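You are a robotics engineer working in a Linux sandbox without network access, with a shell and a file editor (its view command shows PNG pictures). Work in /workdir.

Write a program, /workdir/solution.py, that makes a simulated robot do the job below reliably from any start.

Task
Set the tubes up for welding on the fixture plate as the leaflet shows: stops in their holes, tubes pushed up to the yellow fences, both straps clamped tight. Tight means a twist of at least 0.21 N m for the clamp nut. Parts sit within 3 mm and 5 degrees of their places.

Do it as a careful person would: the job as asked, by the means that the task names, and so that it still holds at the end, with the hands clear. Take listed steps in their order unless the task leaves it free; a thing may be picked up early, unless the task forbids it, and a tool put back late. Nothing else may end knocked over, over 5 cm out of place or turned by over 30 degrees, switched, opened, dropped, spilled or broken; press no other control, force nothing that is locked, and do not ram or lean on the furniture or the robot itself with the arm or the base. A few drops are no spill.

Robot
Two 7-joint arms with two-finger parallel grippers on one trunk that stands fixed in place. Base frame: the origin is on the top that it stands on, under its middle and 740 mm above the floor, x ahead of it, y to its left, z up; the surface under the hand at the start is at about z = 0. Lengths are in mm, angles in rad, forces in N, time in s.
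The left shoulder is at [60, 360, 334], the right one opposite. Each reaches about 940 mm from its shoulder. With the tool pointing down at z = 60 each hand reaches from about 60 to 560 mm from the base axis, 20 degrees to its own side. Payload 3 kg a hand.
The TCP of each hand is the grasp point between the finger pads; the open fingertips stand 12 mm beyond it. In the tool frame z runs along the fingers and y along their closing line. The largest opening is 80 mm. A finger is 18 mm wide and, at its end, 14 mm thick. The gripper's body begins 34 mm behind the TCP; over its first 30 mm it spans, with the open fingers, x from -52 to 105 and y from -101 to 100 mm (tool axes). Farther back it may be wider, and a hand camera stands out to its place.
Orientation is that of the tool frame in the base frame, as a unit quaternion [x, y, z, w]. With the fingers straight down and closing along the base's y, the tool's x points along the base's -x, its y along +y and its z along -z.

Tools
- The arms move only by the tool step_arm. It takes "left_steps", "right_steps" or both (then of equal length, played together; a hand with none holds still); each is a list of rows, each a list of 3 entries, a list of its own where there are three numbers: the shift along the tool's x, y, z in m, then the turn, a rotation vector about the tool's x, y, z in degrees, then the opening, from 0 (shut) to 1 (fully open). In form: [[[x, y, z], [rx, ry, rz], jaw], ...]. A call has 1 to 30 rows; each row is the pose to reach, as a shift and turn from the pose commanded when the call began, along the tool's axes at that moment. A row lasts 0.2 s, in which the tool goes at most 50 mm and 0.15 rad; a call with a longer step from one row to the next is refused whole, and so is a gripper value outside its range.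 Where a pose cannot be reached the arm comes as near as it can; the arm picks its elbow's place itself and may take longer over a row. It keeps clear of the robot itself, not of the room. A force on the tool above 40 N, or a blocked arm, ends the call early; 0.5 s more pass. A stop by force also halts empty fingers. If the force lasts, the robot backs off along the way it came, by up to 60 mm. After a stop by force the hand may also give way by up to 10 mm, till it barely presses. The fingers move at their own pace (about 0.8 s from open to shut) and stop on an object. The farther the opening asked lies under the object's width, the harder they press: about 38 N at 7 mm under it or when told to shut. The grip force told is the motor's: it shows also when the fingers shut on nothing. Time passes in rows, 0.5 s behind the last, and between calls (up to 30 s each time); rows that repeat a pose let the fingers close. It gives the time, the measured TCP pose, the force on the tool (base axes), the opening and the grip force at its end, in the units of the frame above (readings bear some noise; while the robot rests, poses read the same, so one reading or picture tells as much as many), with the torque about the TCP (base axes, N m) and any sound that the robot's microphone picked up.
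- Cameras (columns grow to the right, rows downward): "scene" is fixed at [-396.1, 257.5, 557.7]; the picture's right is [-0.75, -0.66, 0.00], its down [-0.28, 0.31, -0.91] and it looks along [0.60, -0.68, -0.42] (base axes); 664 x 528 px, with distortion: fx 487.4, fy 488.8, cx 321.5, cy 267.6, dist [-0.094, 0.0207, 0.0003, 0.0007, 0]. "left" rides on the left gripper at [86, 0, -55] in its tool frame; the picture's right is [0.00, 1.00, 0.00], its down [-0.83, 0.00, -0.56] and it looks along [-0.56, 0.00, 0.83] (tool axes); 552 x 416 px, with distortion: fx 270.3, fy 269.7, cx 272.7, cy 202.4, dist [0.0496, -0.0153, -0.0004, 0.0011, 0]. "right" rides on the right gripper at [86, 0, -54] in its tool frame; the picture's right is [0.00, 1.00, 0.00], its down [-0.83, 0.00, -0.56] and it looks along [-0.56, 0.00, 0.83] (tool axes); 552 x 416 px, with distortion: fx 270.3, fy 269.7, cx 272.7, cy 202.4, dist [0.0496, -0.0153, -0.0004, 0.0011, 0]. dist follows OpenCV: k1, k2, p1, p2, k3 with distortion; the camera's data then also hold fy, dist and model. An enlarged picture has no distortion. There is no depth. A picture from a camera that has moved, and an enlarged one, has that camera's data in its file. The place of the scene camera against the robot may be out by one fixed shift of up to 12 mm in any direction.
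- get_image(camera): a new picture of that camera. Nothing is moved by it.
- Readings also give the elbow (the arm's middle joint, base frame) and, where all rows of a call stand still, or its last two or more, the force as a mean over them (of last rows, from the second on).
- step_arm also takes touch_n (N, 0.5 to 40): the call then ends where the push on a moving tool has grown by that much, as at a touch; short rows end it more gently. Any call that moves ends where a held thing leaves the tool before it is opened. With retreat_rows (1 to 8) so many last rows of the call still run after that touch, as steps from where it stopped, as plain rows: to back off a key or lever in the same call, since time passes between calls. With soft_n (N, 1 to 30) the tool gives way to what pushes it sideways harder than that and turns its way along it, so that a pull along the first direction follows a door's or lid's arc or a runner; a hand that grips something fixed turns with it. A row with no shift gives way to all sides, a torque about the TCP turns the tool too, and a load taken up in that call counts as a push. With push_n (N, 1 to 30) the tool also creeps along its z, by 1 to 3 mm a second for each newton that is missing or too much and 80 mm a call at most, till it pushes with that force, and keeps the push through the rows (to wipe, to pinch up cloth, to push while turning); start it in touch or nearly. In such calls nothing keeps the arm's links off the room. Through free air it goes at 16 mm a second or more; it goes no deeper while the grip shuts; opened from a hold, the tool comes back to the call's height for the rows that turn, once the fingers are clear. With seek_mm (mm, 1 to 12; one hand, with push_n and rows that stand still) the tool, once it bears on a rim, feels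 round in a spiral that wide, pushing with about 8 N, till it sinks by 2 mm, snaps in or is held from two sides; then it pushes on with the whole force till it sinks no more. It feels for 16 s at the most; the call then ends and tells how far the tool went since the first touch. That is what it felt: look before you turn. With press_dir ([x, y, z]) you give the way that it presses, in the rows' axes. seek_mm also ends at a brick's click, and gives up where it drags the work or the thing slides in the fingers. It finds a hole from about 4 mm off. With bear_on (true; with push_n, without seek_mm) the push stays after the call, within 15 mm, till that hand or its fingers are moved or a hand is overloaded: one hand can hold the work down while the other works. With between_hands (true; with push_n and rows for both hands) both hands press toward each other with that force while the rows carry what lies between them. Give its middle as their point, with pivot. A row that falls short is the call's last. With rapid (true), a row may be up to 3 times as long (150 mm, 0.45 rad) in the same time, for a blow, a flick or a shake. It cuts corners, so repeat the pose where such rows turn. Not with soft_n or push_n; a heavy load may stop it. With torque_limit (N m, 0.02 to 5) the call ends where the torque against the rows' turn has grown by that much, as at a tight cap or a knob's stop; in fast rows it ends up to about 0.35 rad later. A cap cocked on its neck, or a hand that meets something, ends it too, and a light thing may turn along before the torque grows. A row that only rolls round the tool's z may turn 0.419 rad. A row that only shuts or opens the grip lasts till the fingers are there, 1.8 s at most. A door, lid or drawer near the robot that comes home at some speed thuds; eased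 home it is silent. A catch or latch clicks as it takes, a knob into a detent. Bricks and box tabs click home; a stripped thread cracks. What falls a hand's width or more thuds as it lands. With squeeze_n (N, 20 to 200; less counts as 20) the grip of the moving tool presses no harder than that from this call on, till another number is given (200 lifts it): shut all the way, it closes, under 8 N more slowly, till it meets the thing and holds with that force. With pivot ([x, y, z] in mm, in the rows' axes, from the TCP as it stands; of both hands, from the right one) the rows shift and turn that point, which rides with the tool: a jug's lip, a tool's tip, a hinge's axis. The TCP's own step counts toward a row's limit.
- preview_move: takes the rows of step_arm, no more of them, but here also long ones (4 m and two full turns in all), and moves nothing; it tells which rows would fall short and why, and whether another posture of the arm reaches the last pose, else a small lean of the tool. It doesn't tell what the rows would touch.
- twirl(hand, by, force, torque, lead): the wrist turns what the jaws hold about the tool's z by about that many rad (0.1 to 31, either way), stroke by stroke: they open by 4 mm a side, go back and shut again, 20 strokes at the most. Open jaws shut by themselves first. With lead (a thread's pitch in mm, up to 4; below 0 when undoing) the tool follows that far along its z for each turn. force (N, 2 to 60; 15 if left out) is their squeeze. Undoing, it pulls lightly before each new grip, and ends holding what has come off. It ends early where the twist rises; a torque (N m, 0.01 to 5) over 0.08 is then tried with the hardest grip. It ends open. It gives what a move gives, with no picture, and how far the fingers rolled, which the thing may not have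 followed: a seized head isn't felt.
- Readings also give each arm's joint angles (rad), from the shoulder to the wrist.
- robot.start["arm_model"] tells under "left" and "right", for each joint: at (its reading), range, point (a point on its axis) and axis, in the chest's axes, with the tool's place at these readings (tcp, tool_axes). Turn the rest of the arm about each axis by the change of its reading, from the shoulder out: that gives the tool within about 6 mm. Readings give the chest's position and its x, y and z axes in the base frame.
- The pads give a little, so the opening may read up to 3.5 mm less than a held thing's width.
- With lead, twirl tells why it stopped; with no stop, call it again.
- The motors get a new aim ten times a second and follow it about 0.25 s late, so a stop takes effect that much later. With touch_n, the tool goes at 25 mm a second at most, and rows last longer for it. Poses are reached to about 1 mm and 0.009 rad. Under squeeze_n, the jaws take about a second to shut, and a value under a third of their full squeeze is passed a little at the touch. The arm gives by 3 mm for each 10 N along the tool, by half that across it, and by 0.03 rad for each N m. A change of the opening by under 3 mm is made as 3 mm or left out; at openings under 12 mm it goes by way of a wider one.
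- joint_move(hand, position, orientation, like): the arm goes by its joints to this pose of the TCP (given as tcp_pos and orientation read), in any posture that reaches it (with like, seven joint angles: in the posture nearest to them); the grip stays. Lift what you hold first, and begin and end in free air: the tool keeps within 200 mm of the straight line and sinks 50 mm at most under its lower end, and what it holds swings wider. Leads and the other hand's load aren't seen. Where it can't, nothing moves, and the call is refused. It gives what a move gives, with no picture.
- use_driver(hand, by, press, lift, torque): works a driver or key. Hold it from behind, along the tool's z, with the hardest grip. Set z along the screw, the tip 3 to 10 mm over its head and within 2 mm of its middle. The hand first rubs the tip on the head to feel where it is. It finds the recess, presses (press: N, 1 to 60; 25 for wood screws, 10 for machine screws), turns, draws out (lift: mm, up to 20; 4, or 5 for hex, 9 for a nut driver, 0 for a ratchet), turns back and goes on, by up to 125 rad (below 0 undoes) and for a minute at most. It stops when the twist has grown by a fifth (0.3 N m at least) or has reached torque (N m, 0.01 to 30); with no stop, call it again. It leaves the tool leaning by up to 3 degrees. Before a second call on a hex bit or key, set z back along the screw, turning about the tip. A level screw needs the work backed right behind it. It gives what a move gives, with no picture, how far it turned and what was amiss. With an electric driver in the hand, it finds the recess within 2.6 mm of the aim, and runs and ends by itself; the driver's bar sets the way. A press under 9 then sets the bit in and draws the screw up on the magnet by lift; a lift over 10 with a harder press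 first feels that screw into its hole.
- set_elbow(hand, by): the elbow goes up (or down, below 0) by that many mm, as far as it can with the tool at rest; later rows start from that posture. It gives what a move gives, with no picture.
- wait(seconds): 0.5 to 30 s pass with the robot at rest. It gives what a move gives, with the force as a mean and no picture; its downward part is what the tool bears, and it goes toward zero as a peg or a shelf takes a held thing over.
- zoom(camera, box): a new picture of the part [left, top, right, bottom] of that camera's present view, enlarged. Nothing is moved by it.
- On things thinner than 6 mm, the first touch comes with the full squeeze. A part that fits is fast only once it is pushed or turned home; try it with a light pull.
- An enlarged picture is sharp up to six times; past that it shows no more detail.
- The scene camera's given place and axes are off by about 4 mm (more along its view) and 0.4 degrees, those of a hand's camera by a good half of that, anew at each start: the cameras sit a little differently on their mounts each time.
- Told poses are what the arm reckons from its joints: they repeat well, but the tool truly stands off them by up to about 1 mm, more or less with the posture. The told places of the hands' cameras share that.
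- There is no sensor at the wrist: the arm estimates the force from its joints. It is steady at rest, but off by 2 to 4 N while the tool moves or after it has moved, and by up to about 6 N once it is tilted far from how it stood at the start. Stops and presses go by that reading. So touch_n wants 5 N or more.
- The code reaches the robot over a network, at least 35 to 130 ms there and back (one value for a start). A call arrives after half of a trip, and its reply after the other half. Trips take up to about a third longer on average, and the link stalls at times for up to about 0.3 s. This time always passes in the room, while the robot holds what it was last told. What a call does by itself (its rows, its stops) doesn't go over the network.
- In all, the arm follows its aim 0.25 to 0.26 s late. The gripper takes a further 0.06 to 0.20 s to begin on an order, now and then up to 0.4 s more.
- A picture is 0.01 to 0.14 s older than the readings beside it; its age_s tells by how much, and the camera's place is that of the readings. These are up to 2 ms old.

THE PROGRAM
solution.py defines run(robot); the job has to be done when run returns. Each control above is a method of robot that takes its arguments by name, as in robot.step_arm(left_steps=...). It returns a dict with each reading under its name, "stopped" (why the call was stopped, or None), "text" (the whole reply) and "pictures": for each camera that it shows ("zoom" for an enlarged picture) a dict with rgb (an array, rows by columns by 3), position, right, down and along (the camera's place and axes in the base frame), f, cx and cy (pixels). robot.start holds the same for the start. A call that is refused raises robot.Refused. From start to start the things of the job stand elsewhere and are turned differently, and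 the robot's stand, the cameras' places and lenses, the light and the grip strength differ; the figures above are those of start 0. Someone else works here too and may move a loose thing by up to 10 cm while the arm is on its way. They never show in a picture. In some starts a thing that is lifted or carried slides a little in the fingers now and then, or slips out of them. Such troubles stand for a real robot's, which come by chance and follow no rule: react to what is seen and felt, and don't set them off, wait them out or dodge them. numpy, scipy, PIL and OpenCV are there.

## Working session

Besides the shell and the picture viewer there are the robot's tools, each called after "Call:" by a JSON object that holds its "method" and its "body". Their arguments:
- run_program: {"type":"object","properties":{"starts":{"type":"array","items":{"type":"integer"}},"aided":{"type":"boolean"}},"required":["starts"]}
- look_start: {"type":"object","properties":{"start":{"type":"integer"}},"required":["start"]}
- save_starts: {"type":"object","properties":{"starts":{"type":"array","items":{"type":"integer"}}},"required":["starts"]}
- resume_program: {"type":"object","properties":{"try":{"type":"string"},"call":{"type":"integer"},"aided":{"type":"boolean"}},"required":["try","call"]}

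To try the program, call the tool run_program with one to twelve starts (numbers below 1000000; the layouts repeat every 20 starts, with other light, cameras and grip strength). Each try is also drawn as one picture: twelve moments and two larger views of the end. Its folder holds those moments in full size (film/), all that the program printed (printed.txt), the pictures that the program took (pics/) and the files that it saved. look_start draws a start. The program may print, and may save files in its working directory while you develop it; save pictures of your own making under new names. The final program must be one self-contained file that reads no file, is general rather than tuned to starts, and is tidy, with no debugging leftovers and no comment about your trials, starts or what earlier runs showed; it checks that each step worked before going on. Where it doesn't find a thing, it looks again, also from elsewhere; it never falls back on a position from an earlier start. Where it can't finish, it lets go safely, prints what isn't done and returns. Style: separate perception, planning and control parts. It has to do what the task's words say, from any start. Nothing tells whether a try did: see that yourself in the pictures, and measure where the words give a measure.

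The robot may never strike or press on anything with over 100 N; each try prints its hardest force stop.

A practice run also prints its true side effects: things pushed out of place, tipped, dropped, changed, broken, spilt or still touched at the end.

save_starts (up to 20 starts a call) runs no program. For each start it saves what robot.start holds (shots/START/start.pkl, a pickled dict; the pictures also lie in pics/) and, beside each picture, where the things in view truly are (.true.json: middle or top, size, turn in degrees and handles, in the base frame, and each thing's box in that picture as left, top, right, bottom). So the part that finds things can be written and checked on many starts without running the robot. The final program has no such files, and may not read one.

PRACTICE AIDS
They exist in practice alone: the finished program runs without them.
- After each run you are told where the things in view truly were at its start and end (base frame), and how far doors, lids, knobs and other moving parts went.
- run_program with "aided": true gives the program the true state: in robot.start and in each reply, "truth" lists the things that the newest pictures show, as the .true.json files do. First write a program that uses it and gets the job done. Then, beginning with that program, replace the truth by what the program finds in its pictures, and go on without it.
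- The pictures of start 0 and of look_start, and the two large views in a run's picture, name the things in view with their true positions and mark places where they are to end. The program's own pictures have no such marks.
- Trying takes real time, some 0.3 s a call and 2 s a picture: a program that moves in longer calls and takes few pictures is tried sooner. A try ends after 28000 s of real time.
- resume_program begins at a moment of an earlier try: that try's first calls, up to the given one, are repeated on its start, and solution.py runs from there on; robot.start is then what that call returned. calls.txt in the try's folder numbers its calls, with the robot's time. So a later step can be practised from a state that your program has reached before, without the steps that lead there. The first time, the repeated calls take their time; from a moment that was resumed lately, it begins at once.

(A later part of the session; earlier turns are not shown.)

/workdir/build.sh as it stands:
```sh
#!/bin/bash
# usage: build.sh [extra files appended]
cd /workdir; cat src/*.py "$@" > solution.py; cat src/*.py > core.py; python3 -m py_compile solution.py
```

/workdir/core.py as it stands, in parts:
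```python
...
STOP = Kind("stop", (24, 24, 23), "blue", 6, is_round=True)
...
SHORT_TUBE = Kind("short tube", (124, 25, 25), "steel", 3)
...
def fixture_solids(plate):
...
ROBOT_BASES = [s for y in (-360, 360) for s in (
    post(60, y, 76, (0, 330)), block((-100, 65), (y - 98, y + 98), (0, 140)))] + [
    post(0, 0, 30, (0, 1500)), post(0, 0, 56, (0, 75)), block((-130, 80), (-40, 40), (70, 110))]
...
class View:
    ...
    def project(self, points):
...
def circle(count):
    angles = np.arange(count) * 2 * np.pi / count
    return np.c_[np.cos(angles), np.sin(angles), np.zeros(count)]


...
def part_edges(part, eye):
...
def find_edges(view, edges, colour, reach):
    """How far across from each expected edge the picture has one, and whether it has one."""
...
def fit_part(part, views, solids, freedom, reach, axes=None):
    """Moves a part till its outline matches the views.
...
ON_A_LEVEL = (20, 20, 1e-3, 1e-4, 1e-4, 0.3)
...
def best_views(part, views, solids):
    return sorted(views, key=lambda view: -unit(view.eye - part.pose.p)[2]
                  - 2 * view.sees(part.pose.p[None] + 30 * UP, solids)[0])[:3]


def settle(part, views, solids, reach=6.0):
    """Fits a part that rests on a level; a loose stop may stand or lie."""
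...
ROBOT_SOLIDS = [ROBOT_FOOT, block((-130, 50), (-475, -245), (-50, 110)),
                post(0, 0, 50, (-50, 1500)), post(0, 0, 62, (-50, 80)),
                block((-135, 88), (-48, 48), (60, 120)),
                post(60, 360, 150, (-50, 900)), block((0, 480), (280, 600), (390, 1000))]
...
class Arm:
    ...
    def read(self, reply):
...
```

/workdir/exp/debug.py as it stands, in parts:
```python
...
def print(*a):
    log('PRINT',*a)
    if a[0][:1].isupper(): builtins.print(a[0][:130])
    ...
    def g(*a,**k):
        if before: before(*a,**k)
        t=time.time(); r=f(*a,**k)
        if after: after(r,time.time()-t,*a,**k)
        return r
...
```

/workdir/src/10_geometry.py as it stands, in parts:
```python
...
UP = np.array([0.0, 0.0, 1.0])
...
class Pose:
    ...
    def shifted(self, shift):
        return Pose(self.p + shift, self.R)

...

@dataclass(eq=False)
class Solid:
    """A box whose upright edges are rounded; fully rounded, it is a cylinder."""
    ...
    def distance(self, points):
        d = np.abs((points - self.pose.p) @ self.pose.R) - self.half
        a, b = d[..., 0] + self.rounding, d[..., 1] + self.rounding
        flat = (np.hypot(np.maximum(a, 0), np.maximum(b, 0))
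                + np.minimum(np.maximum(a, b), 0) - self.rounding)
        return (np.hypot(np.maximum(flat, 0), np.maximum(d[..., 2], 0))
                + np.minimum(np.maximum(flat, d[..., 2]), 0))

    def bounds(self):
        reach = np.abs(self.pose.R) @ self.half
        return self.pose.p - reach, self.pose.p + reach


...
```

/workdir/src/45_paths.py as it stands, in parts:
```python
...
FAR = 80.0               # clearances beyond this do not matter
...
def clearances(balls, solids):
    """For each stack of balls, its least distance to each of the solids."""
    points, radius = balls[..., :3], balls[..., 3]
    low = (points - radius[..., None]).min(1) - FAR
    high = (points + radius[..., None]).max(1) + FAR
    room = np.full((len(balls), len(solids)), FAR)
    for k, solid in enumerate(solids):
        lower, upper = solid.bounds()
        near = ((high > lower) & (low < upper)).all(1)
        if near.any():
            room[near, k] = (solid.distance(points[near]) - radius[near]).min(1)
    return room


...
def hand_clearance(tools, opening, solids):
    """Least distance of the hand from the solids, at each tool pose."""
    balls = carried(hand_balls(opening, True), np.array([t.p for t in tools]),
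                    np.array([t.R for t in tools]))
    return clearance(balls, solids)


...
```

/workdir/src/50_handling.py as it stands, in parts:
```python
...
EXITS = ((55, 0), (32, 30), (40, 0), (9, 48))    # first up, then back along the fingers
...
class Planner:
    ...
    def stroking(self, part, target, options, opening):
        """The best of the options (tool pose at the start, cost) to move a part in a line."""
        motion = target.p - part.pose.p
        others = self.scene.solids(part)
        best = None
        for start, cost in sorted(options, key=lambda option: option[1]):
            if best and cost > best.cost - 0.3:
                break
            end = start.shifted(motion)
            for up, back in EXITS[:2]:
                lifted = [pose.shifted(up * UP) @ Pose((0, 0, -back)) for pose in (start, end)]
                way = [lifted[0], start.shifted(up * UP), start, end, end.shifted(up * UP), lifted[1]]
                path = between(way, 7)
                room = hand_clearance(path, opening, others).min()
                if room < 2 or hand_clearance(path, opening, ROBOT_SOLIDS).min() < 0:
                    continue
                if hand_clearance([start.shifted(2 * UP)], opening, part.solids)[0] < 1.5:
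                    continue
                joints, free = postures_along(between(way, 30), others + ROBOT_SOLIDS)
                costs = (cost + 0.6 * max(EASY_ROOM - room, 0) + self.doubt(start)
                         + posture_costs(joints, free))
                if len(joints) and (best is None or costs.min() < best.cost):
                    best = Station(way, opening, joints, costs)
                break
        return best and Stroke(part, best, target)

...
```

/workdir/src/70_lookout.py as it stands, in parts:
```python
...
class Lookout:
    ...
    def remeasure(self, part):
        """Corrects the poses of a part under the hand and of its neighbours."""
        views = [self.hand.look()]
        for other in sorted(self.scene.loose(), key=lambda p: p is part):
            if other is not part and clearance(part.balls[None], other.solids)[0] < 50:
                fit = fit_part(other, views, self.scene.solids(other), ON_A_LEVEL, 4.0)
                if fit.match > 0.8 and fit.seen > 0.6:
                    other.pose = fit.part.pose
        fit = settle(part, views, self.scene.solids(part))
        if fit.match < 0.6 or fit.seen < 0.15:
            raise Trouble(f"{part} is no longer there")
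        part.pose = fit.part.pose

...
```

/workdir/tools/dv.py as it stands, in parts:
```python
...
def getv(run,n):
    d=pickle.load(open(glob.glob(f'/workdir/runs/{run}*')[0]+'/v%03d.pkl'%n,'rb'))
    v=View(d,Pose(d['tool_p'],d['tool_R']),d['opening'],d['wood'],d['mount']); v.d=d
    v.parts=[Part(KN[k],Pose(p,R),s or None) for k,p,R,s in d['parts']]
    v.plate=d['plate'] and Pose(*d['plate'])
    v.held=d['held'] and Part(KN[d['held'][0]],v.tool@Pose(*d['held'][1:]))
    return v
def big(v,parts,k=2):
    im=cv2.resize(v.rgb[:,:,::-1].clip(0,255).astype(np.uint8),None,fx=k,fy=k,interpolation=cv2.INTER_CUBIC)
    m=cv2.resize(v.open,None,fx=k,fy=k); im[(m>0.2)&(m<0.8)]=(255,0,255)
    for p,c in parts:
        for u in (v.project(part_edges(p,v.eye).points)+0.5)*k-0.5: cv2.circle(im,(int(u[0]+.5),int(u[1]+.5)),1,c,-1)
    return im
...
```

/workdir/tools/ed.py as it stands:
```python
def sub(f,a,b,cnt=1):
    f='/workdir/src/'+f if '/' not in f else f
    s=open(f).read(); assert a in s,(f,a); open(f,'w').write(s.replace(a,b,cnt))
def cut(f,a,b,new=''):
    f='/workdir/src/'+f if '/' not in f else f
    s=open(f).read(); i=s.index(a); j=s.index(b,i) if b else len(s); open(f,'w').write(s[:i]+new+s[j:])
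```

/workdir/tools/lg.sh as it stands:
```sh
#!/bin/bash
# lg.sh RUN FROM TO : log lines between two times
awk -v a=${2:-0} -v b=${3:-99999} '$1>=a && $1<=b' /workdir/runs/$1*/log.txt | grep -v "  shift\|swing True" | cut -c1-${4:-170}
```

```bash
cd /workdir; export OMP_NUM_THREADS=1 OPENBLAS_NUM_THREADS=1; python - <<'E'
exec(open('tools/ed.py').read())
cut('10_geometry.py',"        d = np.abs((points - self.pose.p) @ self.pose.R) - self.half","\n    def bounds","""        d = np.abs((points - self.pose.p) @ self.pose.R) - self.half
        flat = corner_distance(d[..., 0] + self.rounding, d[..., 1] + self.rounding)
        return corner_distance(flat - self.rounding, d[..., 2])
""")
sub('10_geometry.py',"@dataclass(eq=False)\nclass Solid:",'''def corner_distance(a, b):
    """From the signed distances to two faces that meet at a right angle."""
    return np.sqrt(np.maximum(a, 0) ** 2 + np.maximum(b, 0) ** 2) + np.minimum(np.maximum(a, b), 0)


@dataclass(eq=False)
class Solid:''')
sub('50_handling.py',"""            end = start.shifted(motion)
            for up, back in EXITS[:2]:""","""            end = start.shifted(motion)
            if (hand_clearance([start, end], opening, others).min() < 2
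                    or hand_clearance([start, end], opening, ROBOT_SOLIDS).min() < 0
                    or hand_clearance([start.shifted(2 * UP)], opening, part.solids)[0] < 1.5):
                continue
            for up, back in EXITS[:2]:""")
sub('50_handling.py',"""                if hand_clearance([start.shifted(2 * UP)], opening, part.solids)[0] < 1.5:
                    continue
""","")
sub('45_paths.py',"""    low = (points - radius[..., None]).min(1) - FAR
    high = (points + radius[..., None]).max(1) + FAR
""","""    columns, reach = np.ascontiguousarray(points.transpose(0, 2, 1)), radius.max(initial=0) + FAR
    low, high = columns.min(2) - reach, columns.max(2) + reach
""")
E
./build.sh exp/debug.py; timeout 400 python tools/mock.py 18 0; cat /tmp/g.py | head -20; cat tools/tp.py | tail -30
```

```text
18 OK 39s stL p0>p-15 c7; aside:stop; stL p54>p-36 c4; drag:short 37; drag:strap 80
0 OK 22s aside:strap; drag:short 24
import sys; sys.path.insert(0,'/workdir/tools')
from dv import *
ims=[]
for run,n,xy in (('025_start5',13,(418,-556)),('025_start0',13,None),('025_start7',13,None),('025_start9',13,None)):
    v=getv(run,n); 
    stops=[p for p in v.parts if p.kind is STOP]
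    p=min(stops,key=lambda p:np.linalg.norm(p.pose.p[:2]-(v.tool.p[:2] if xy is None else xy)))
    f=fit_part(p,[v],[],ON_A_LEVEL,6.0); print(run,f.match)
    u=v.project(p.pose.p[None])[0].astype(int); sl=np.s_[u[1]-45:u[1]+45,u[0]-45:u[0]+45]
    r,b=np.moveaxis(v.chroma,-1,0)
    a=v.rgb[sl][:,:,::-1].clip(0,255).astype(np.uint8); 
    c=cv2.applyColorMap(((b-r)[sl]/2*255).clip(0,255).astype(np.uint8),cv2.COLORMAP_JET)
    d=np.repeat((v.colours['blue'][sl]*255).astype(np.uint8)[...,None],3,2)
    ims.append(cv2.resize(np.vstack([a,c,d]),None,fx=3,fy=3,interpolation=cv2.INTER_NEAREST))
    print(v.rgb[u[1]-30:u[1]+36:5,u[0]].round().astype(int).tolist(), (b-r)[u[1]-30:u[1]+36:5,u[0]].round(2))
cv2.imwrite('/workdir/v/t.png',np.hstack(ims))
            for a,b in itertools.product((1,-1),(1,-1)):
                P=np.zeros((200,3)); P[:,kx]=np.linspace(-1,1,200); P[:,(kx+1)%3]=a; P[:,(kx+2)%3]=b; dots(s.pose(P*h),(0,255,255))
    return im
def survey(s):
    d=sorted(glob.glob(f'/workdir/data2/{s}'))[-1]; num=lambda f:int(re.findall(r'\d+',f)[-1])
    t0=time.time(); A=load_views(sorted(glob.glob(d+'/[sc]*.pkl'),key=num)); V=A[:6]; th=pickle.load(open(f'/workdir/data/{int(s)%20}/things.pkl','rb')); T=true_scene(th)
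    plate=find_plate(V); mount,plate=calibrate(A,plate); ms=[measure_holes(v,plate,fixture_solids(plate),2) for v in A[6:]]; n='%.2f'%max(np.abs((m-plate(k)).mean(0)).max() if len(k) else 9 for k,m in ms)
    for v in A: v.camera=v.told.nudged(mount)
    sc=Scene(plate); sc.bench=find_bench(V); blk=find_block(V,plate)
    sc.furniture=fixture_solids(plate)+wall_solids(sc.bench)+[blk]
    lf=find_leaflets(V,sc.bench,sc.furniture+ROBOT_BASES); sc.furniture+=lf; t1=time.time()
    sc.parts=find_parts(V,sc); t2=time.time()
    sc.clutter=find_clutter(V,sc.bench,sc.solids()[1:]+ROBOT_BASES)
    tl=[x for x in T.furniture if abs(x.half[2]-153)<1]
    print(s,'t %.0f %.0f %.0f'%(t1-t0,t2-t1,time.time()-t2),'n',n,'plate',plate.p-T.plate.p,'wall %.1f back %.0f'%(sc.bench[1][0]-T.bench[1][0],sc.bench[0][1]-T.bench[0][1]),'blk',(blk.pose.p-T.furniture[10].pose.p)[:2],
      'leaf',[((x.pose.p-min(tl,key=lambda y:np.linalg.norm(y.pose.p-x.pose.p)).pose.p)[:2].round().astype(int).tolist(),int(x.half[1]*2)) for x in lf[::2]],end=' ')
    errs=[]; used=set()
    for t in T.parts:
        c=[p for p in sc.parts if p.kind is t.kind and np.linalg.norm(p.pose.p-t.pose.p)<9]
        if not c: print('\n   MISSING',t,end=''); continue
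        used.add(c[0]); errs.append(np.linalg.norm(c[0].pose.p-t.pose.p))
        if t.kind is STOP and c[0].pose.R[:,2]@t.pose.R[:,2]<0.97: print('\n   AXIS',t,c[0].pose.R[:,2],end='')
    for p in sc.parts:
        if p not in used: print('\n   EXTRA',p,p.pose.p[2].round(),end='')
    print(' err %.1f'%max(errs),'clutter',[(*c.pose.p[:2].round().astype(int).tolist(),*(np.array(c.half)*2).astype(int).tolist()) for c in sc.clutter if c.pose.p[1]<plate.p[1]+330],flush=True)
    return A,sc
if __name__=='__main__':
    for s in sys.argv[1:]:
        V,sc=survey(s)
    cv2.imwrite('/workdir/v/t.png',cv2.resize(np.vstack([np.hstack([draw(V[i],sc.parts,sc.furniture+sc.clutter+ROBOT_BASES) for i in r]) for r in ((0,1),(2,3),(4,5))]),None,fx=0.7,fy=0.7,interpolation=cv2.INTER_AREA))
```

```bash
cd /workdir; export OMP_NUM_THREADS=1 OPENBLAS_NUM_THREADS=1; python /tmp/g.py | grep -v "^\[\|^ "; (timeout 500 python tools/tp.py 21 24 26 28 3 > /tmp/a.txt 2>&1 &); timeout 500 python tools/tp.py 30 33 35 36 38 39 2>&1 | cut -c1-260; cat /tmp/a.txt | cut -c1-260
```

```text
025_start5 0.4897959183673469
025_start0 0.98
025_start7 0.94
025_start9 0.98
30 t 3 11 3 n 0.36 plate [ 0.1 -0.  -0.1] wall 5.6 back -4 blk [0.1 2.3] leaf [([0, -114], 188), ([3, -2], 430)]  err 1.4 clutter []
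33 t 3 19 8 n 0.36 plate [ 0.6 -0.1  0.2] wall 5.0 back -4 blk [0.3 1.7] leaf [([-1, -81], 254), ([3, 1], 424)]  err 1.9 clutter []
35 t 4 21 3 n 0.42 plate [-0.3  0.5  0. ] wall 4.3 back -5 blk [-0.6  2.1] leaf [([-2, -114], 186), ([2, 0], 424)]  err 1.5 clutter []
36 t 2 14 5 n 0.19 plate [-0.4 -0.1  0.1] wall 5.0 back -6 blk [-0.3  1.3] leaf [([2, 1], 422)]  err 0.9 clutter []
38 t 2 13 3 n 0.48 plate [-0.6  0.7  0.4] wall 6.0 back -6 blk [-0.8  2.1] leaf [([0, 1], 422), ([-3, -116], 186)]  err 1.9 clutter []
39 t 2 16 3 n 0.59 plate [-0.4  0.  -0.1] wall 4.3 back -5 blk [-0.5  2.6] leaf [([-1, -83], 254), ([2, 1], 424)]  err 1.9 clutter []
21 t 3 18 9 n 0.25 plate [0.7 0.2 0.1] wall 4.8 back -4 blk [0.8 2. ] leaf [([0, -113], 186), ([3, 1], 424)]  err 1.8 clutter []
24 t 3 20 2 n 0.18 plate [0.5 0.1 0.2] wall 5.2 back -4 blk [1.1 0.9] leaf [([-7, 693], 254), ([4, 1], 423)]  err 1.8 clutter []
26 t 5 15 3 n 0.41 plate [-0.3  1.  -0.2] wall 6.4 back -5 blk [-0.4  2.7] leaf [([-13, 695], 252), ([2, 3], 424)]  err 2.3 clutter []
28 t 3 16 3 n 0.28 plate [ 0.2  0.1 -0.1] wall 4.7 back -5 blk [-0.3  3. ] leaf [([3, 1], 423), ([-1, -81], 254)]  err 1.4 clutter []
3 t 3 16 4 n 0.35 plate [-0.4 -0.2  0.2] wall 5.0 back -6 blk [-1.4  0.9] leaf [([-1, -136], 139), ([0, -3], 428)]  err 1.6 clutter []
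```

```bash
cd /workdir; export OMP_NUM_THREADS=1 OPENBLAS_NUM_THREADS=1; cat > /tmp/g2.py <<'E'
import sys; sys.path.insert(0,'/workdir/tools')
from dv import *
v=getv('025_start5',13); p=min([p for p in v.parts if p.kind is STOP],key=lambda p:np.linalg.norm(p.pose.p[:2]-(418,-556)))
f=fit_part(p,[v],[],ON_A_LEVEL,6.0); print(f.match,f.seen,f.part.pose.p-p.pose.p, settle(p,[v],[]).match)
u=v.project(p.pose.p[None])[0].astype(int); k=6; sl=np.s_[u[1]-40:u[1]+40,u[0]-40:u[0]+40]
r,b=np.moveaxis(v.chroma,-1,0)
L=[v.rgb[sl][:,:,::-1].clip(0,255).astype(np.uint8),cv2.applyColorMap(((b-r)[sl]/2*255).clip(0,255).astype(np.uint8),cv2.COLORMAP_JET),np.repeat((v.colours['blue'][sl]*255).astype(np.uint8)[...,None],3,2)]
L=[cv2.resize(x,None,fx=k,fy=k,interpolation=cv2.INTER_NEAREST) for x in L]
e=part_edges(f.part,v.eye); g,ok=find_edges(v,e,'blue',0.)
for im in L[:1]:
  for P,Q,o in zip(v.project(e.points),v.project(e.points+g[:,None]*e.across),ok):
    cv2.circle(im,tuple(((P-u+40.5)*k).astype(int)),2,(0,255,255),-1); cv2.circle(im,tuple(((Q-u+40.5)*k).astype(int)),2,(0,255,0) if o else (0,0,255),-1)
cv2.imwrite('/workdir/v/t.png',np.hstack(L))
E
python /tmp/g2.py
```

```text
0.4897959183673469 1.0 [ 0.4 -0.7 -0. ] 0.4897959183673469
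```

View /workdir/v/t.png

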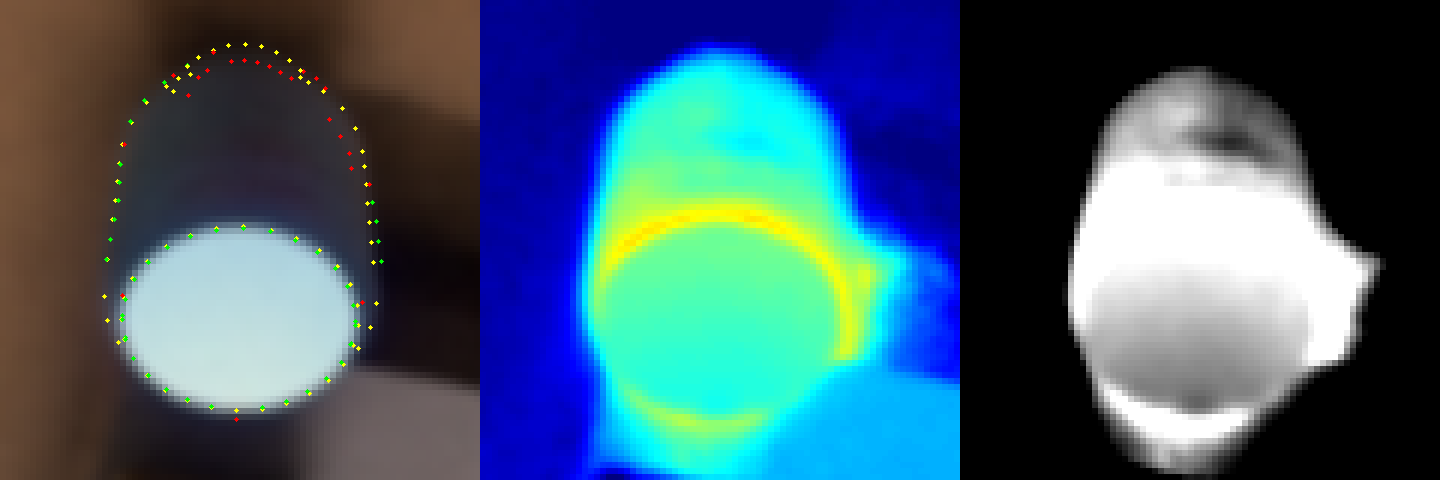

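```bash
cd /workdir; python - <<'E'
exec(open('tools/ed.py').read())
sub('70_lookout.py',"if fit.match < 0.6 or fit.seen < 0.15:","if fit.match < (0.45 if part.kind is STOP else 0.6) or fit.seen < 0.15:")
E
./build.sh exp/debug.py
```

```text
(no output)
```

Call:
{"method": "run_program", "body": {"starts": [40,49]}}

```text
start 40: the program ran to its end; ended at 657 s after 341 calls; force stops 0; side effects: none; picture: runs/028_start40/film.png
truly, at the start (base frame, mm): long tube middle [454.0, -92.0, 13.0], turned 9.0 degrees; long tube middle [318.0, -186.0, 13.0], turned 1.0 degrees; short tube middle [404.0, -257.0, 13.0], turned -177.0 degrees; short tube middle [515.0, -806.0, 13.0], turned 179.0 degrees; round stop middle [87.0, -527.0, 17.0], turned -150.0 degrees; round stop middle [168.0, -803.0, 17.0], turned -122.0 degrees; round stop middle [37.0, -731.0, 17.0], turned -91.0 degrees; round stop middle [163.0, -556.0, 17.0], turned -136.0 degrees; round stop middle [93.0, -780.0, 17.0], turned 41.0 degrees; round stop middle [68.0, -592.0, 17.0], turned -51.0 degrees; clamp strap middle [458.0, -704.0, 6.0], turned -85.0 degrees; clamp strap middle [415.0, -752.0, 6.0], turned -92.0 degrees; clamp nut middle [491.0, -436.0, 6.0], turned -119.0 degrees; clamp nut middle [472.0, -543.0, 6.0], turned 152.0 degrees; rubber glide middle [486.0, -6.0, 6.0], turned -90.0 degrees; rubber glide middle [414.0, -6.0, 6.0], turned -90.0 degrees
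truly, at the end (base frame, mm): long tube middle [-53.0, -648.0, 13.0], turned -180.0 degrees; long tube middle [390.0, -465.0, 33.0], turned 90.0 degrees; short tube middle [191.0, -261.0, 13.0], turned -8.0 degrees; short tube middle [404.0, -257.0, 13.0], turned -177.0 degrees; short tube middle [515.0, -806.0, 13.0], turned 179.0 degrees; round stop middle [315.0, -615.0, 26.0], turned 164.0 degrees; round stop middle [315.0, -565.0, 26.0], turned 28.0 degrees; round stop middle [215.0, -365.0, 26.0], turned 39.0 degrees; round stop middle [215.0, -565.0, 26.0], turned -136.0 degrees; round stop middle [315.0, -465.0, 26.0], turned 73.0 degrees; round stop middle [315.0, -415.0, 26.0], turned -21.0 degrees; clamp strap middle [458.0, -704.0, 6.0], turned -85.0 degrees; clamp strap middle [415.0, -752.0, 6.0], turned -92.0 degrees; clamp nut middle [491.0, -436.0, 6.0], turned -119.0 degrees; clamp nut middle [472.0, -543.0, 6.0], turned 152.0 degrees; knurled foot middle [259.0, -6.0, 24.0], turned -90.0 degrees
Looking again: the long tube does not go down into its place.
Looking again: the long tube does not go down into its place.
Looking again: no loose long tube is to be seen.
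Looking again: no loose long tube is to be seen.
Looking again: no loose long tube is to be seen.
Looking again: no loose long tube is to be seen.
Looking again: no loose long tube is to be seen.
Looking again: no loose long tube is to be seen.
Looking again: no loose long tube is to be seen.
The job is not finished: the attempts with the long tube have run out.
Not done: put in (long tube), push back (long tube), put in (short tube), put in (short tube), put in (short tube), push home (sho

start 49: the program ran to its end; ended at 1031 s after 539 calls; force stops 0; side effects: none; picture: runs/028_start49/film.png
truly, at the start (base frame, mm): long tube middle [557.0, -107.0, 13.0], turned 180.0 degrees; long tube middle [370.0, -154.0, 13.0], turned -1.0 degrees; short tube middle [468.0, -286.0, 13.0], turned 89.0 degrees; short tube middle [68.0, -589.0, 13.0], turned -111.0 degrees; round stop middle [165.0, -483.0, 17.0], turned 49.0 degrees; round stop middle [81.0, -729.0, 17.0], turned 127.0 degrees; round stop middle [23.0, -763.0, 17.0], turned -98.0 degrees; round stop middle [106.0, -461.0, 17.0], turned -175.0 degrees; round stop middle [448.0, -754.0, 17.0], turned -128.0 degrees; round stop middle [206.0, -658.0, 17.0], turned 21.0 degrees; clamp strap middle [558.0, -759.0, 6.0], turned -46.0 degrees; clamp strap middle [439.0, -654.0, 6.0], turned -88.0 degrees; clamp nut middle [363.0, -771.0, 6.0], turned -110.0 degrees; clamp nut middle [497.0, -608.0, 6.0], turned 85.0 degrees; rubber glide middle [486.0, -6.0, 6.0], turned -90.0 degrees; rubber glide middle [486.0, 66.0, 6.0], turned -90.0 degrees
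truly, at the end (base frame, mm): long tube middle [241.0, -465.0, 33.0], turned 90.0 degrees; long tube middle [390.0, -465.0, 33.0], turned 90.0 degrees; short tube middle [316.0, -340.0, 33.0], turned 180.0 degrees; short tube middle [316.0, -440.0, 33.0], turned 0.0 degrees; short tube middle [316.0, -590.0, 33.0], turned 180.0 degrees; round stop middle [315.0, -565.0, 26.0], turned -85.0 degrees; round stop middle [215.0, -365.0, 26.0], turned -99.0 degrees; round stop middle [215.0, -565.0, 26.0], turned -99.0 degrees; round stop middle [315.0, -615.0, 26.0], turned 125.0 degrees; round stop middle [315.0, -465.0, 26.0], turned 142.0 degrees; round stop middle [315.0, -415.0, 26.0], turned -39.0 degrees; clamp strap middle [316.0, -365.0, 51.0], turned 90.0 degrees; clamp strap middle [315.0, -515.0, 51.0], turned -90.0 degrees; clamp nut middle [315.0, -515.0, 63.0], turned -99.0 degrees; clamp nut middle [315.0, -365.0, 63.0], turned -14.0 degrees; stop block middle [260.0, -765.0, 9.0], turned -90.0 degrees
The tubes are set up and both straps are clamped.
```

```bash
cd /workdir; grep -n "ck8" runs/028_start40/log.txt | head -2; tools/lg.sh 028_start40 215 470 200
```

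```text
68: 276 == put_in long tube [ 25.5 -99.5  12.5] ck8
 217 == put_in long tube [ 25.5 -99.5  12.5] ck7
 217 pick the long tube at (454, -92) cost 0.0 0.3 2.2 (454,-92,20.2 y-171 p0) -> (369,-474,40.2 y90 p0) open 41.0 31.0
 223   settle v25 long tube m 0.99 s 0.78 d [-0.77 -0.54 -0.  ] at [452.95 -92.79  12.67] sd [1.41 0.27]
 228   descend gap 0.1 off [-0.05  0.39] cmd [0.15 0.21 0.07] deg 0.34 F [0.3 0.1 1. ] 
 230   picked w 25.3 F [ 0.7  0.3 -2.7]
 234   held v26 m 1.00 s 0.33 d [-0.   -0.2  -0.36] deg [-0.03 -0.12 -0.19] sd [0.6  0.66]
 239   descend gap 2.1 off [0.48 0.28] cmd [0.48 0.28 2.06] deg 0.34 F [-0.5 -0.5 -2.8] in row 4 : changed by as much as was asked
 239 PRINT Looking again: the long tube does not go down into its place.
 246   held v27 m 0.94 s 0.33 d [0.   0.26 0.17] deg [0.03 0.01 0.17] sd [0.6  0.64]
 251   descend gap 1.7 off [-0.1  -0.25] cmd [-0.2  -0.45 -0.29] deg 0.40 F [0.1 0.8 3.6] 
 276   review v33 True 
 276 stock v33 15s [0, 2, 3, 2, 2] plate [ 364.74 -365.02   20.17] clutter []
 276 == put_in long tube [ 25.5 -99.5  12.5] ck8
 276 pick the long tube at (-29, -673) cost 0.0 0.1 2.2 (-29,-673,20.2 y0 p0) -> (369,-474,40.2 y90 p0) open 41.0 31.0
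 297   settle v34 long tube m 1.00 s 0.78 d [0.8  0.19 0.  ] at [ -28.26 -672.61   12.67] sd [1.46 0.17]
 302   descend gap -0.1 off [-0.54  0.21] cmd [-0.76  0.09 -0.03] deg 0.41 F [0.7 1.4 1.1] 
 306   picked w 25.3 F [ 0.  -0.2 -2.3]
 310   held v35 m 1.00 s 0.33 d [-0.   -0.35 -0.32] deg [-0.05 -0.06 -0.04] sd [0.6  0.66]
 314   descend gap 3.7 off [-0.21 -0.23] cmd [-0.21 -0.23  3.72] deg 0.17 F [-0.1 -0.6 -2.4] in row 4 : changed by as much as was asked
 314 PRINT Looking again: the long tube does not go down into its place.
 322   held v36 m 1.00 s 0.34 d [-0.01  0.13  1.86] deg [ 0.02 -0.19 -0.03] sd [0.6  0.79]
 326   descend gap 3.1 off [-0.19 -0.22] cmd [-0.19 -0.22  3.06] deg 0.18 F [ 0.7 -1.1 -3.2] in row 4 : changed by as much as was asked
 355   review v42 True 
 355 stock v42 16s [0, 1, 4, 2, 2] plate [ 364.74 -365.02   20.17] clutter []
 355 == put_in long tube [ 25.5 -99.5  12.5] ck9
 355 pick the long tube at (317, -186) cost 0.0 0.3 2.2 (317,-186,20.2 y0 p0) -> (369,-474,40.2 y90 p0) open 41.0 31.0
 373   settle v43 long tube m 1.00 s 0.78 d [ 1.17 -0.76  0.  ] at [ 318.13 -186.83   12.67] sd [1.44 0.16]
 378   descend gap -0.4 off [-0.23  0.23] cmd [ 0.23  0.17 -0.23] deg 0.53 F [ 0.  -0.4  1.6] 
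 381   picked w 25.3 F [-0.2  0.1 -3.3]
 386   held v44 m 0.82 s 0.33 d [-0.   -0.24 -0.32] deg [-0.03 -0.05 -0.06] sd [0.6  0.73]
 391   descend gap 0.3 off [ 0.34 -0.36] cmd [ 0.36 -0.44 -0.01] deg 0.17 F [ 0.6 -0.4 -1.6] 
 400   inspect v45 long tube [-21.12 -10.47   0.  ] deg -0.27
 400 shove the long tube at (369, -475) [ 0.04 10.57 -0.  ] (369,-630,39.2 y89 p0) cost 0.1
 410   descend gap 0.5 off [ 0.24 -0.51] cmd [ 0.26 -0.09  0.37] deg 0.13 F [ 0.3 -1.5  1.3] 
 412   play True [ 368.5 -610.8   40. ] want [ 368.64 -609.71   39.17] F [-1.3 -4.3  1.3] 
 420   inspect v46 long tube [-21.2   -0.56   0.  ] deg -0.18
 420 shove the long tube at (369, -465) [21.2  -0.05 -0.  ] (339,-440,39.2 y179 p0) cost 1.2
 430   descend gap 0.5 off [0.13 0.15] cmd [ 0.07 -0.15 -0.03] deg 0.47 F [1.  0.2 0.6] 
 432   play True [ 368.5 -440.2   39.5] want [ 370.07 -440.33   39.17] F [-4.4  1.6  1.2] 
 438   inspect v47 long tube [-0.23 -0.56  0.  ] deg -0.25
 438 == put_in long tube [-123.5  -99.5   12.5] ck10
 438 PRINT Looking again: no loose long tube is to be seen.
 460   review v53 True lo(-0.8,-0.5,0.0)
 460 stock v53 11s [0, 0, 3, 2, 2] plate [ 364.74 -365.02   20.17] clutter [[459.0, -252.0, 17.0]]
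 460 == put_in long tube [-123.5  -99.5   12.5] ck11
 460 PRINT Looking again: no loose long tube is to be seen.
```

View /workdir/runs/028_start49/film.png

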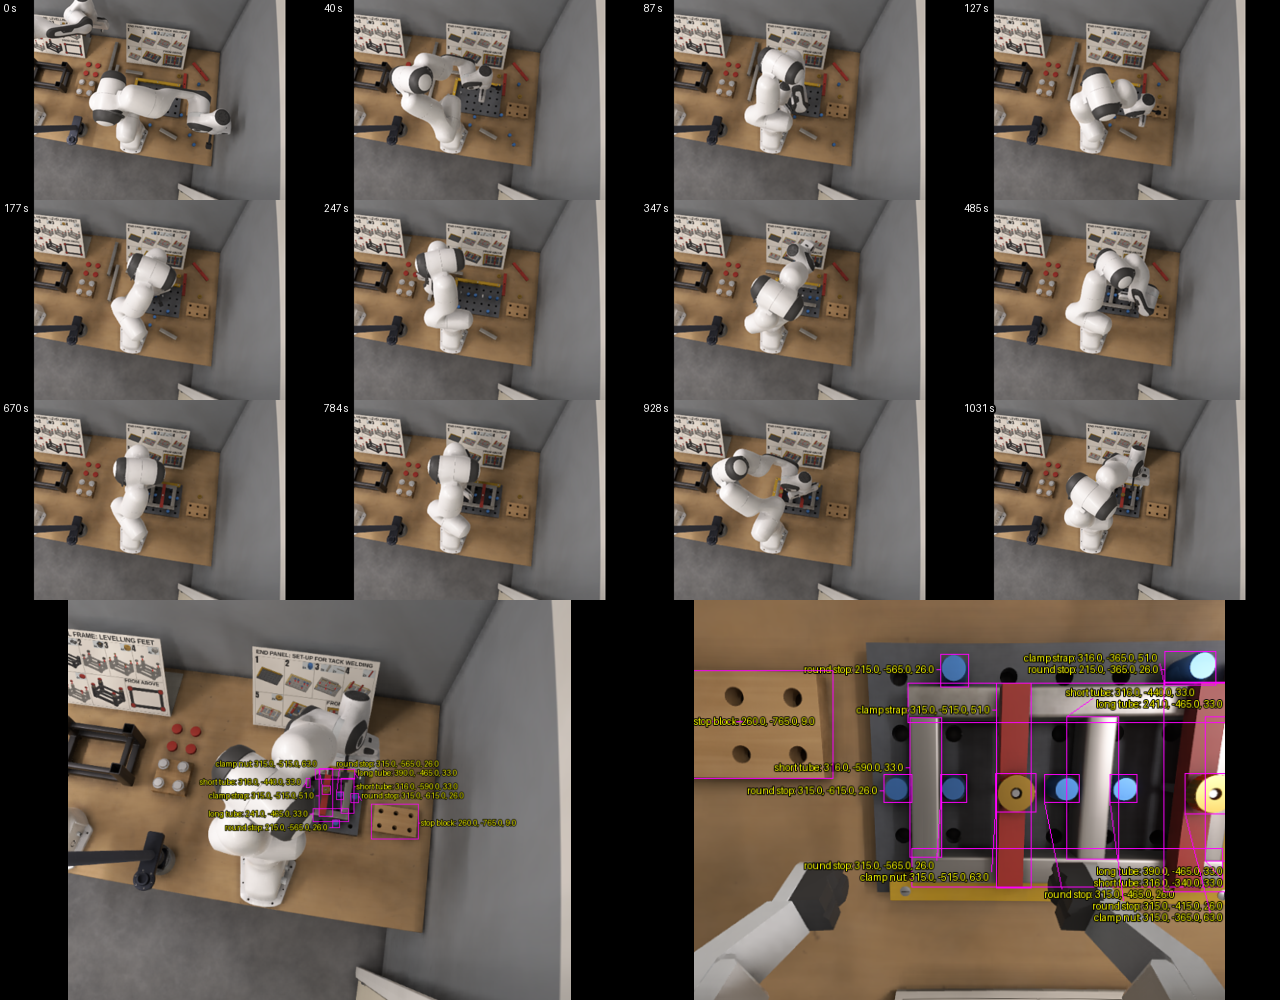

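```bash
cd /workdir; export OMP_NUM_THREADS=1 OPENBLAS_NUM_THREADS=1; python - <<'E'
import sys; sys.path.insert(0,'/workdir/tools')
from dv import *
for n in (42,43,54,60):
    v=getv('028_start40',n); print(n,[(p.kind.name,p.pose.p.round(1).tolist(),round(np.degrees(p.pose.yaw))) for p in v.parts if 'tube' in p.kind.name])
E
python tools/dv.py 028_start40 54 55 56 57 58 59; tools/lg.sh 028_start49 330 1100 175 | grep -v "settle\|held"
```

```text
42 [('long tube', [317.3, -186.4, 12.7], 1), ('short tube', [515.1, -805.5, 12.7], -1), ('short tube', [190.9, -261.0, 12.7], 172), ('short tube', [403.6, -256.6, 12.7], 3), ('long tube', [-52.2, -648.2, 12.7], 0)]
43 [('long tube', [317.0, -186.1, 12.7], 1), ('short tube', [515.2, -805.7, 12.7], -1), ('short tube', [190.6, -260.6, 12.7], 172), ('short tube', [403.9, -256.4, 12.7], 3), ('short tube', [29.5, -648.1, 12.7], 0)]
54 [('long tube', [389.5, -465.0, 32.7], 90), ('short tube', [515.3, -805.6, 12.7], -1), ('short tube', [190.7, -261.0, 12.7], 172), ('short tube', [34.9, -648.0, 12.7], 0)]
60 [('long tube', [389.6, -465.1, 32.7], 90), ('short tube', [515.3, -805.7, 12.7], -1), ('short tube', [190.8, -260.6, 12.7], 172), ('short tube', [33.4, -648.5, 12.7], 0), ('short tube', [403.8, -256.4, 12.7], 2)]
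 340   descend gap -0.2 off [ 0.02 -0.33] cmd [-0.32 -0.37 -0.65] deg 0.10 F [-0.7  0.1 -3.7] 
 348   inspect v32 long tube [ 20.02 -11.18   0.  ] deg -0.03
 348 shove the long tube at (261, -475) [-0.02 11.17 -0.  ] (261,-631,39.1 y90 p0) cost 0.1
 359   descend gap -0.1 off [ 0.79 -0.56] cmd [ 0.21 -0.14  0.3 ] deg 0.08 F [ 0.2 -0.2  0.1] 
 361   play True [ 261.3 -611.1   39.5] want [ 261.38 -609.57   39.1 ] F [-0.2 -5.2 -0.7] 
 369   inspect v33 long tube [20.49 -0.33 -0.  ] deg -0.19
 369 shove the long tube at (262, -465) [-22.29   0.03   0.  ] (292,-440,39.1 y179 p0) cost 1.1
 380   descend gap 0.1 off [-0.06  0.18] cmd [-0.04  0.02 -0.  ] deg 0.15 F [ 0.  -1.9 -0.6] 
 383   play True [ 260.4 -440.1   39.1] want [ 259.67 -439.84   39.1 ] F [ 3.7 -0.9 -0.3] 
 391   inspect v34 long tube [-2.38 -1.32  0.  ] deg -0.23
 391 == put_in short tube [-49.   25.5  12.5] ck9
 391 pick the short tube at (247, -250) cost 3.4 0.2 2.9 (266,-264,29.1 y144 p0) -> (290,-340,54.6 y0 p0) open 41.0 41.0
 407   descend gap 0.4 off [ 0.11 -0.29] cmd [-0.01  0.29 -0.  ] deg 0.15 F [-0.1 -1.2 -1. ] 
 409   picked w 24.9 F [-0.4  0.5 -3. ]
 423   descend gap -0.2 off [-0.03  0.  ] cmd [ 0.03 -0.   -0.19] deg 0.17 F [-1.3 -0.5 -1.7] 
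 426 == put_in short tube [-49.  -75.   12.5] ck10
 426 pick the short tube at (467, -285) cost 1.4 0.2 2.0 (468,-261,20.1 y-91 p0) -> (339,-440,40.1 y-179 p0) open 41.0 41.0
 440   descend gap -0.1 off [0.72 0.06] cmd [0.27 0.44 0.1 ] deg 0.39 F [ 0.  -0.3 -0.3] 
 443   picked w 25.2 F [ 0.1 -0.8 -3. ]
 460   descend gap 0.9 off [-0.43  0.06] cmd [0.03 0.04 0.01] deg 0.44 F [ 0.4 -0.9  0.1] 
 463 == put_in short tube [ -49.  -225.    12.5] ck11
 463 pick the short tube at (67, -589) cost 1.4 0.2 2.0 (59,-611,20.1 y69 p0) -> (291,-590,40.1 y0 p0) open 41.0 41.0
 472   descend gap 0.3 off [-0.8   0.78] cmd [-0.7   0.91 -0.  ] deg 0.39 F [-0.3 -0.3 -1.5] 
 475   picked w 25.2 F [-0.5 -0.8 -3.2]
 485   descend gap -0.4 off [-0.47  0.21] cmd [-0.53  0.09 -0.34] deg 0.19 F [-0.6 -1.3 -2.2] 
 494   inspect v41 short tube [-1.64 -0.8  -0.  ] deg -0.23
 498   inspect v42 long tube [-2.22 -1.31  0.  ] deg -0.18
 498 shove the long tube at (239, -466) [ 0.    1.31 -0.  ] (236,-626,39.1 y179 p0) cost 0.6
 506   descend gap -0.1 off [-0.45 -0.49] cmd [-0.25 -0.01 -0.1 ] deg 0.24 F [ 0.2 -0.7 -0.6] 
 508   play True [ 235.9 -615.1   40.3] want [ 235.76 -614.59   39.1 ] F [-0.3 -5.6  0.8] 
 514   inspect v43 long tube [-2.33 -0.38  0.  ] deg -0.21
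 514 shove the long tube at (239, -465) [ 2.32 -0.    0.  ] (203,-465,41.0 y-90 p15) cost 1.1
 525   descend gap 0.6 off [ 0.39 -0.27] cmd [ 0.21 -0.13  0.42] deg 0.27 F [ 0.7 -0.2 -0.9] 
 527   play True [ 215.3 -464.9   41.3] want [ 215.83 -464.65   41.02] F [-5.5  0.1  1.7] 
 535   inspect v44 long tube [-0.13 -0.8   0.  ] deg -0.16
 549   review v47 True lo(0.1,-0.7,0.1) lo(-0.1,-0.8,0.2) sh(0.3,-1.2,0.0) sh(0.3,-0.3,0.1) sh(0.0,0.5,0.1)
 549 == put_in strap [-50.   0.  31.] ck12
 549 pick the strap at (559, -758) cost 0.0 0.7 0.2 (559,-758,14.1 y-136 p0) -> (314,-365,59.1 y0 p0) open 38.0 38.0
 559   descend gap 0.2 off [-0.72 -0.25] cmd [-0.08 -0.15  0.2 ] deg 0.49 F [ 0.  -1.  -0.3] 
 562   picked w 21.5 F [-0.7 -1.4 -3.4]
 580   descend gap 0.5 off [ 0.16 -0.48] cmd [ 0.04 -0.02  0.39] deg 0.27 F [-1.  -2.4  0.4] 
 583 == put_in strap [ -50. -150.   31.] ck13
 583 pick the strap at (439, -654) cost 0.4 0.4 0.6 (451,-654,14.1 y-178 p0) -> (327,-515,59.1 y-179 p0) open 38.0 38.0
 593   descend gap 0.2 off [0.02 0.09] cmd [-0.02 -0.19  0.7 ] deg 0.12 F [-0.9 -0.5 -1.3] 
 596   picked w 21.5 F [-1.2 -0.9 -2.8]
 610   descend gap 0.1 off [-0.86 -0.11] cmd [-0.33 -0.29  0.19] deg 0.26 F [-1.6 -1.4 -0.5] 
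 627   review v54 True lo(0.2,-0.7,0.1) lo(-0.1,-0.7,0.1) sh(0.2,-1.5,0.0) sh(0.3,-0.4,0.1) sh(0.1,0.5,0.1) st(0.1,-0.6,0.5) st(-0.4,0.3,0.3)
 627 == put_in nut [-50.   0.  43.] ck14
 627 pick the nut at (497, -608) cost 0.0 0.4 0.7 (497,-608,14.1 y-29 p0) -> (314,-365,78.8 y-104 p0) open 46.0 46.0
 636   descend gap -0.1 off [-0.14  0.79] cmd [ 0.04  0.51 -0.  ] deg 0.17 F [-1.1 -1.7  0.2] 
 639   picked w 29.0 F [ 0.4 -1.5 -1.7]
 650   descend gap 0.6 off [ 0.21 -0.25] cmd [ 0.21 -0.25  0.55] deg 0.31 F [-0.9 -1.2  1.3] in row 5 : changed by as much as was asked
 664 == tighten
 670   descend gap -0.5 off [-0.41  0.28] cmd [-0.29  0.12  0.1 ] deg 0.22 F [-1.6 -1.8 -0.7] 
 806   play False [ 314.7 -364.2   70.4] want [ 314.12 -364.55   71.08] F [ 0.8 -1.8 -0.3] in row 12 : the torque grew by the amount asked
 806   roll 1.31 of 3.30 [ 314.7 -364.2   70.4] T 0.39 0.42 in row 12 : the torque grew by the amount asked
 812   play False [ 314.8 -364.6   71. ] want [ 314.12 -364.55   70.82] F [-0.7 -0.6 -0.9] in row 7 : the torque grew by the amount asked
 812   roll 0.74 of 3.30 [ 314.8 -364.6   71. ] T 0.0 0.42 in row 7 : the torque grew by the amount asked
 819   play False [ 313.8 -364.2   70.9] want [ 314.12 -364.55   70.67] F [-2.1 -2.5  1.5] in row 6 : the torque grew by the amount asked
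 819   roll 0.59 of 3.30 [ 313.8 -364.2   70.9] T -0.01 0.42 in row 6 : the torque grew by the amount asked
 820   tight [ 313.7 -364.2   70.9] [-0.86  0.35  1.09  2.75  2.16 -0.38 -1.46]
 822 == put_in nut [ -50. -150.   43.] ck15
 822 pick the nut at (364, -771) cost 0.0 0.4 1.1 (364,-771,14.1 y-59 p0) -> (315,-515,78.8 y-29 p0) open 46.0 46.0
 834   descend gap -0.4 off [ 0.42 -0.32] cmd [-0.02 -0.08 -0.  ] deg 0.26 F [-1.4 -1.5 -0.6] 
 837   picked w 28.7 F [-1.3 -0.9 -3.5]
 844   descend gap 0.2 off [-0.27  0.47] cmd [-0.27  0.47  0.25] deg 0.23 F [-0.1 -2.2  0. ] in row 5 : changed by as much as was asked
 855 == tighten
 864   descend gap -0.1 off [-0.1  -0.19] cmd [-0.11  0.09  0.3 ] deg 0.43 F [-0.6 -2.9 -0.5] 
1000   play False [ 314.8 -514.9   71.4] want [ 314.49 -514.31   71.28] F [-1.3 -1.6 -2.7] in row 18 : the torque grew by the amount asked
1000   roll 2.03 of 3.30 [ 314.8 -514.9   71.4] T 0.1 0.42 in row 18 : the torque grew by the amount asked
1009   play False [ 314.5 -514.4   71. ] want [ 314.49 -514.31   70.88] F [-2.  -0.7 -1.8] in row 16 : the torque grew by the amount asked
1009   roll 1.65 of 3.30 [ 314.5 -514.4   71. ] T 0.25 0.42 in row 16 : the torque grew by the amount asked
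1014   play False [ 314.9 -514.6   71.5] want [ 314.49 -514.31   70.74] F [-0.8 -2.  -1.7] in row 3 : the torque grew by the amount asked
1014   roll 0.11 of 3.30 [ 314.9 -514.6   71.5] T 0.32 0.42 in row 3 : the torque grew by the amount asked
1016   tight [ 314.9 -514.6   71.5] [-1.96 -0.46  1.76  2.9   1.28  0.47 -2.01]
1031   review v63 True lo(0.3,-0.5,0.1) lo(0.1,-0.8,0.2) sh(0.0,-1.2,0.1) sh(0.3,-0.0,0.1) sh(-0.1,0.7,0.2) st(0.0,-0.7,0.7) st(-0.5,0.2,0.4)
1031 PRINT The tubes are set up and both straps are clamped.
```

View /workdir/v/t.png

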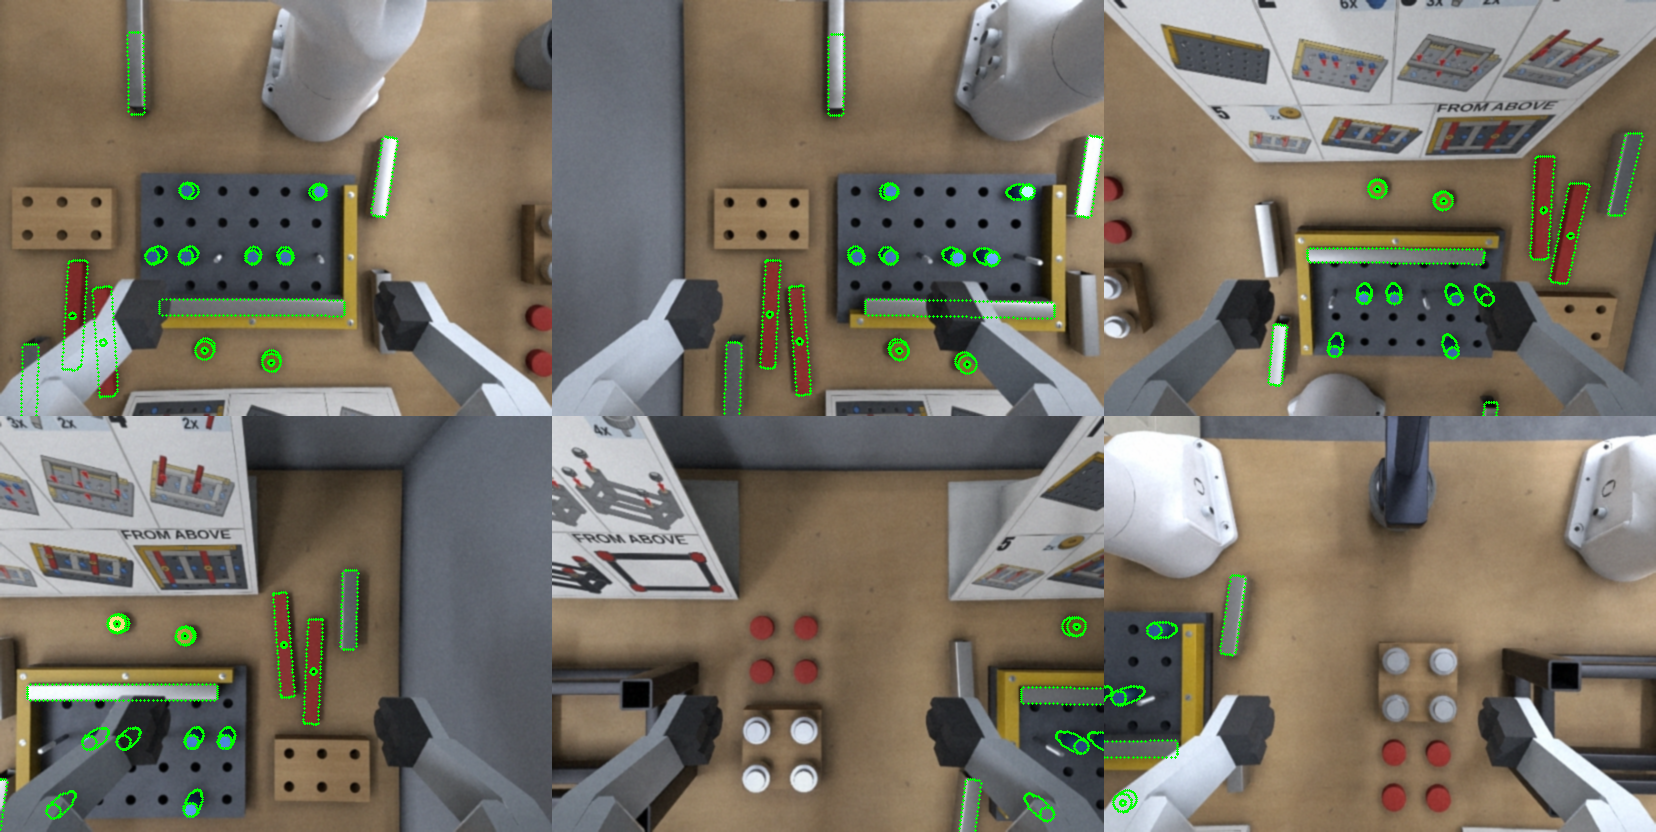

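```bash
cd /workdir; export OMP_NUM_THREADS=1 OPENBLAS_NUM_THREADS=1; cat > /tmp/m.py <<'E'
import sys; sys.path.insert(0,'/workdir/tools')
from dv import *
V=[getv('028_start40',n) for n in range(48,54)]
p=[q for q in V[0].parts if q.kind is SHORT_TUBE and abs(q.pose.p[0]-404)<5][0]
fixed=fixture_solids(V[0].plate)+ROBOT_BASES
near=best_views(p,V,fixed); print([V.index(v) for v in near])
f=fit_part(p,near,fixed,ON_A_LEVEL,6.); print(f.match,f.seen,f.part.pose.p)
ims=[]
for v in V:
    f=fit_part(p,[v],fixed,ON_A_LEVEL,6.); print('%.2f %.2f'%(f.match,f.seen),f.part.pose.p)
    u=v.project(p.pose.p[None])[0].astype(int); im=cv2.copyMakeBorder(big(v,[(p,(0,255,0))],k=2),300,300,300,300,0); u=np.clip(u,-50,600)*2+300
    c=im[u[1]-140:u[1]+140,u[0]-90:u[0]+90]
    if c.shape==(280,180,3): ims.append(c)
cv2.imwrite('v/t.png',np.hstack(ims))
E
python /tmp/m.py
```

```text
[4, 5, 2]
1.0 0.2978723404255319 [ 403.8 -254.8   12.7]
1.00 0.26 [ 403.8 -255.7   12.7]
0.00 0.00 [ 403.9 -256.4   12.7]
1.00 0.32 [ 403.8 -255.2   12.7]
0.00 0.00 [ 403.9 -256.4   12.7]
1.00 0.09 [ 403.9 -255.3   12.7]
0.00 0.00 [ 403.9 -256.4   12.7]
```

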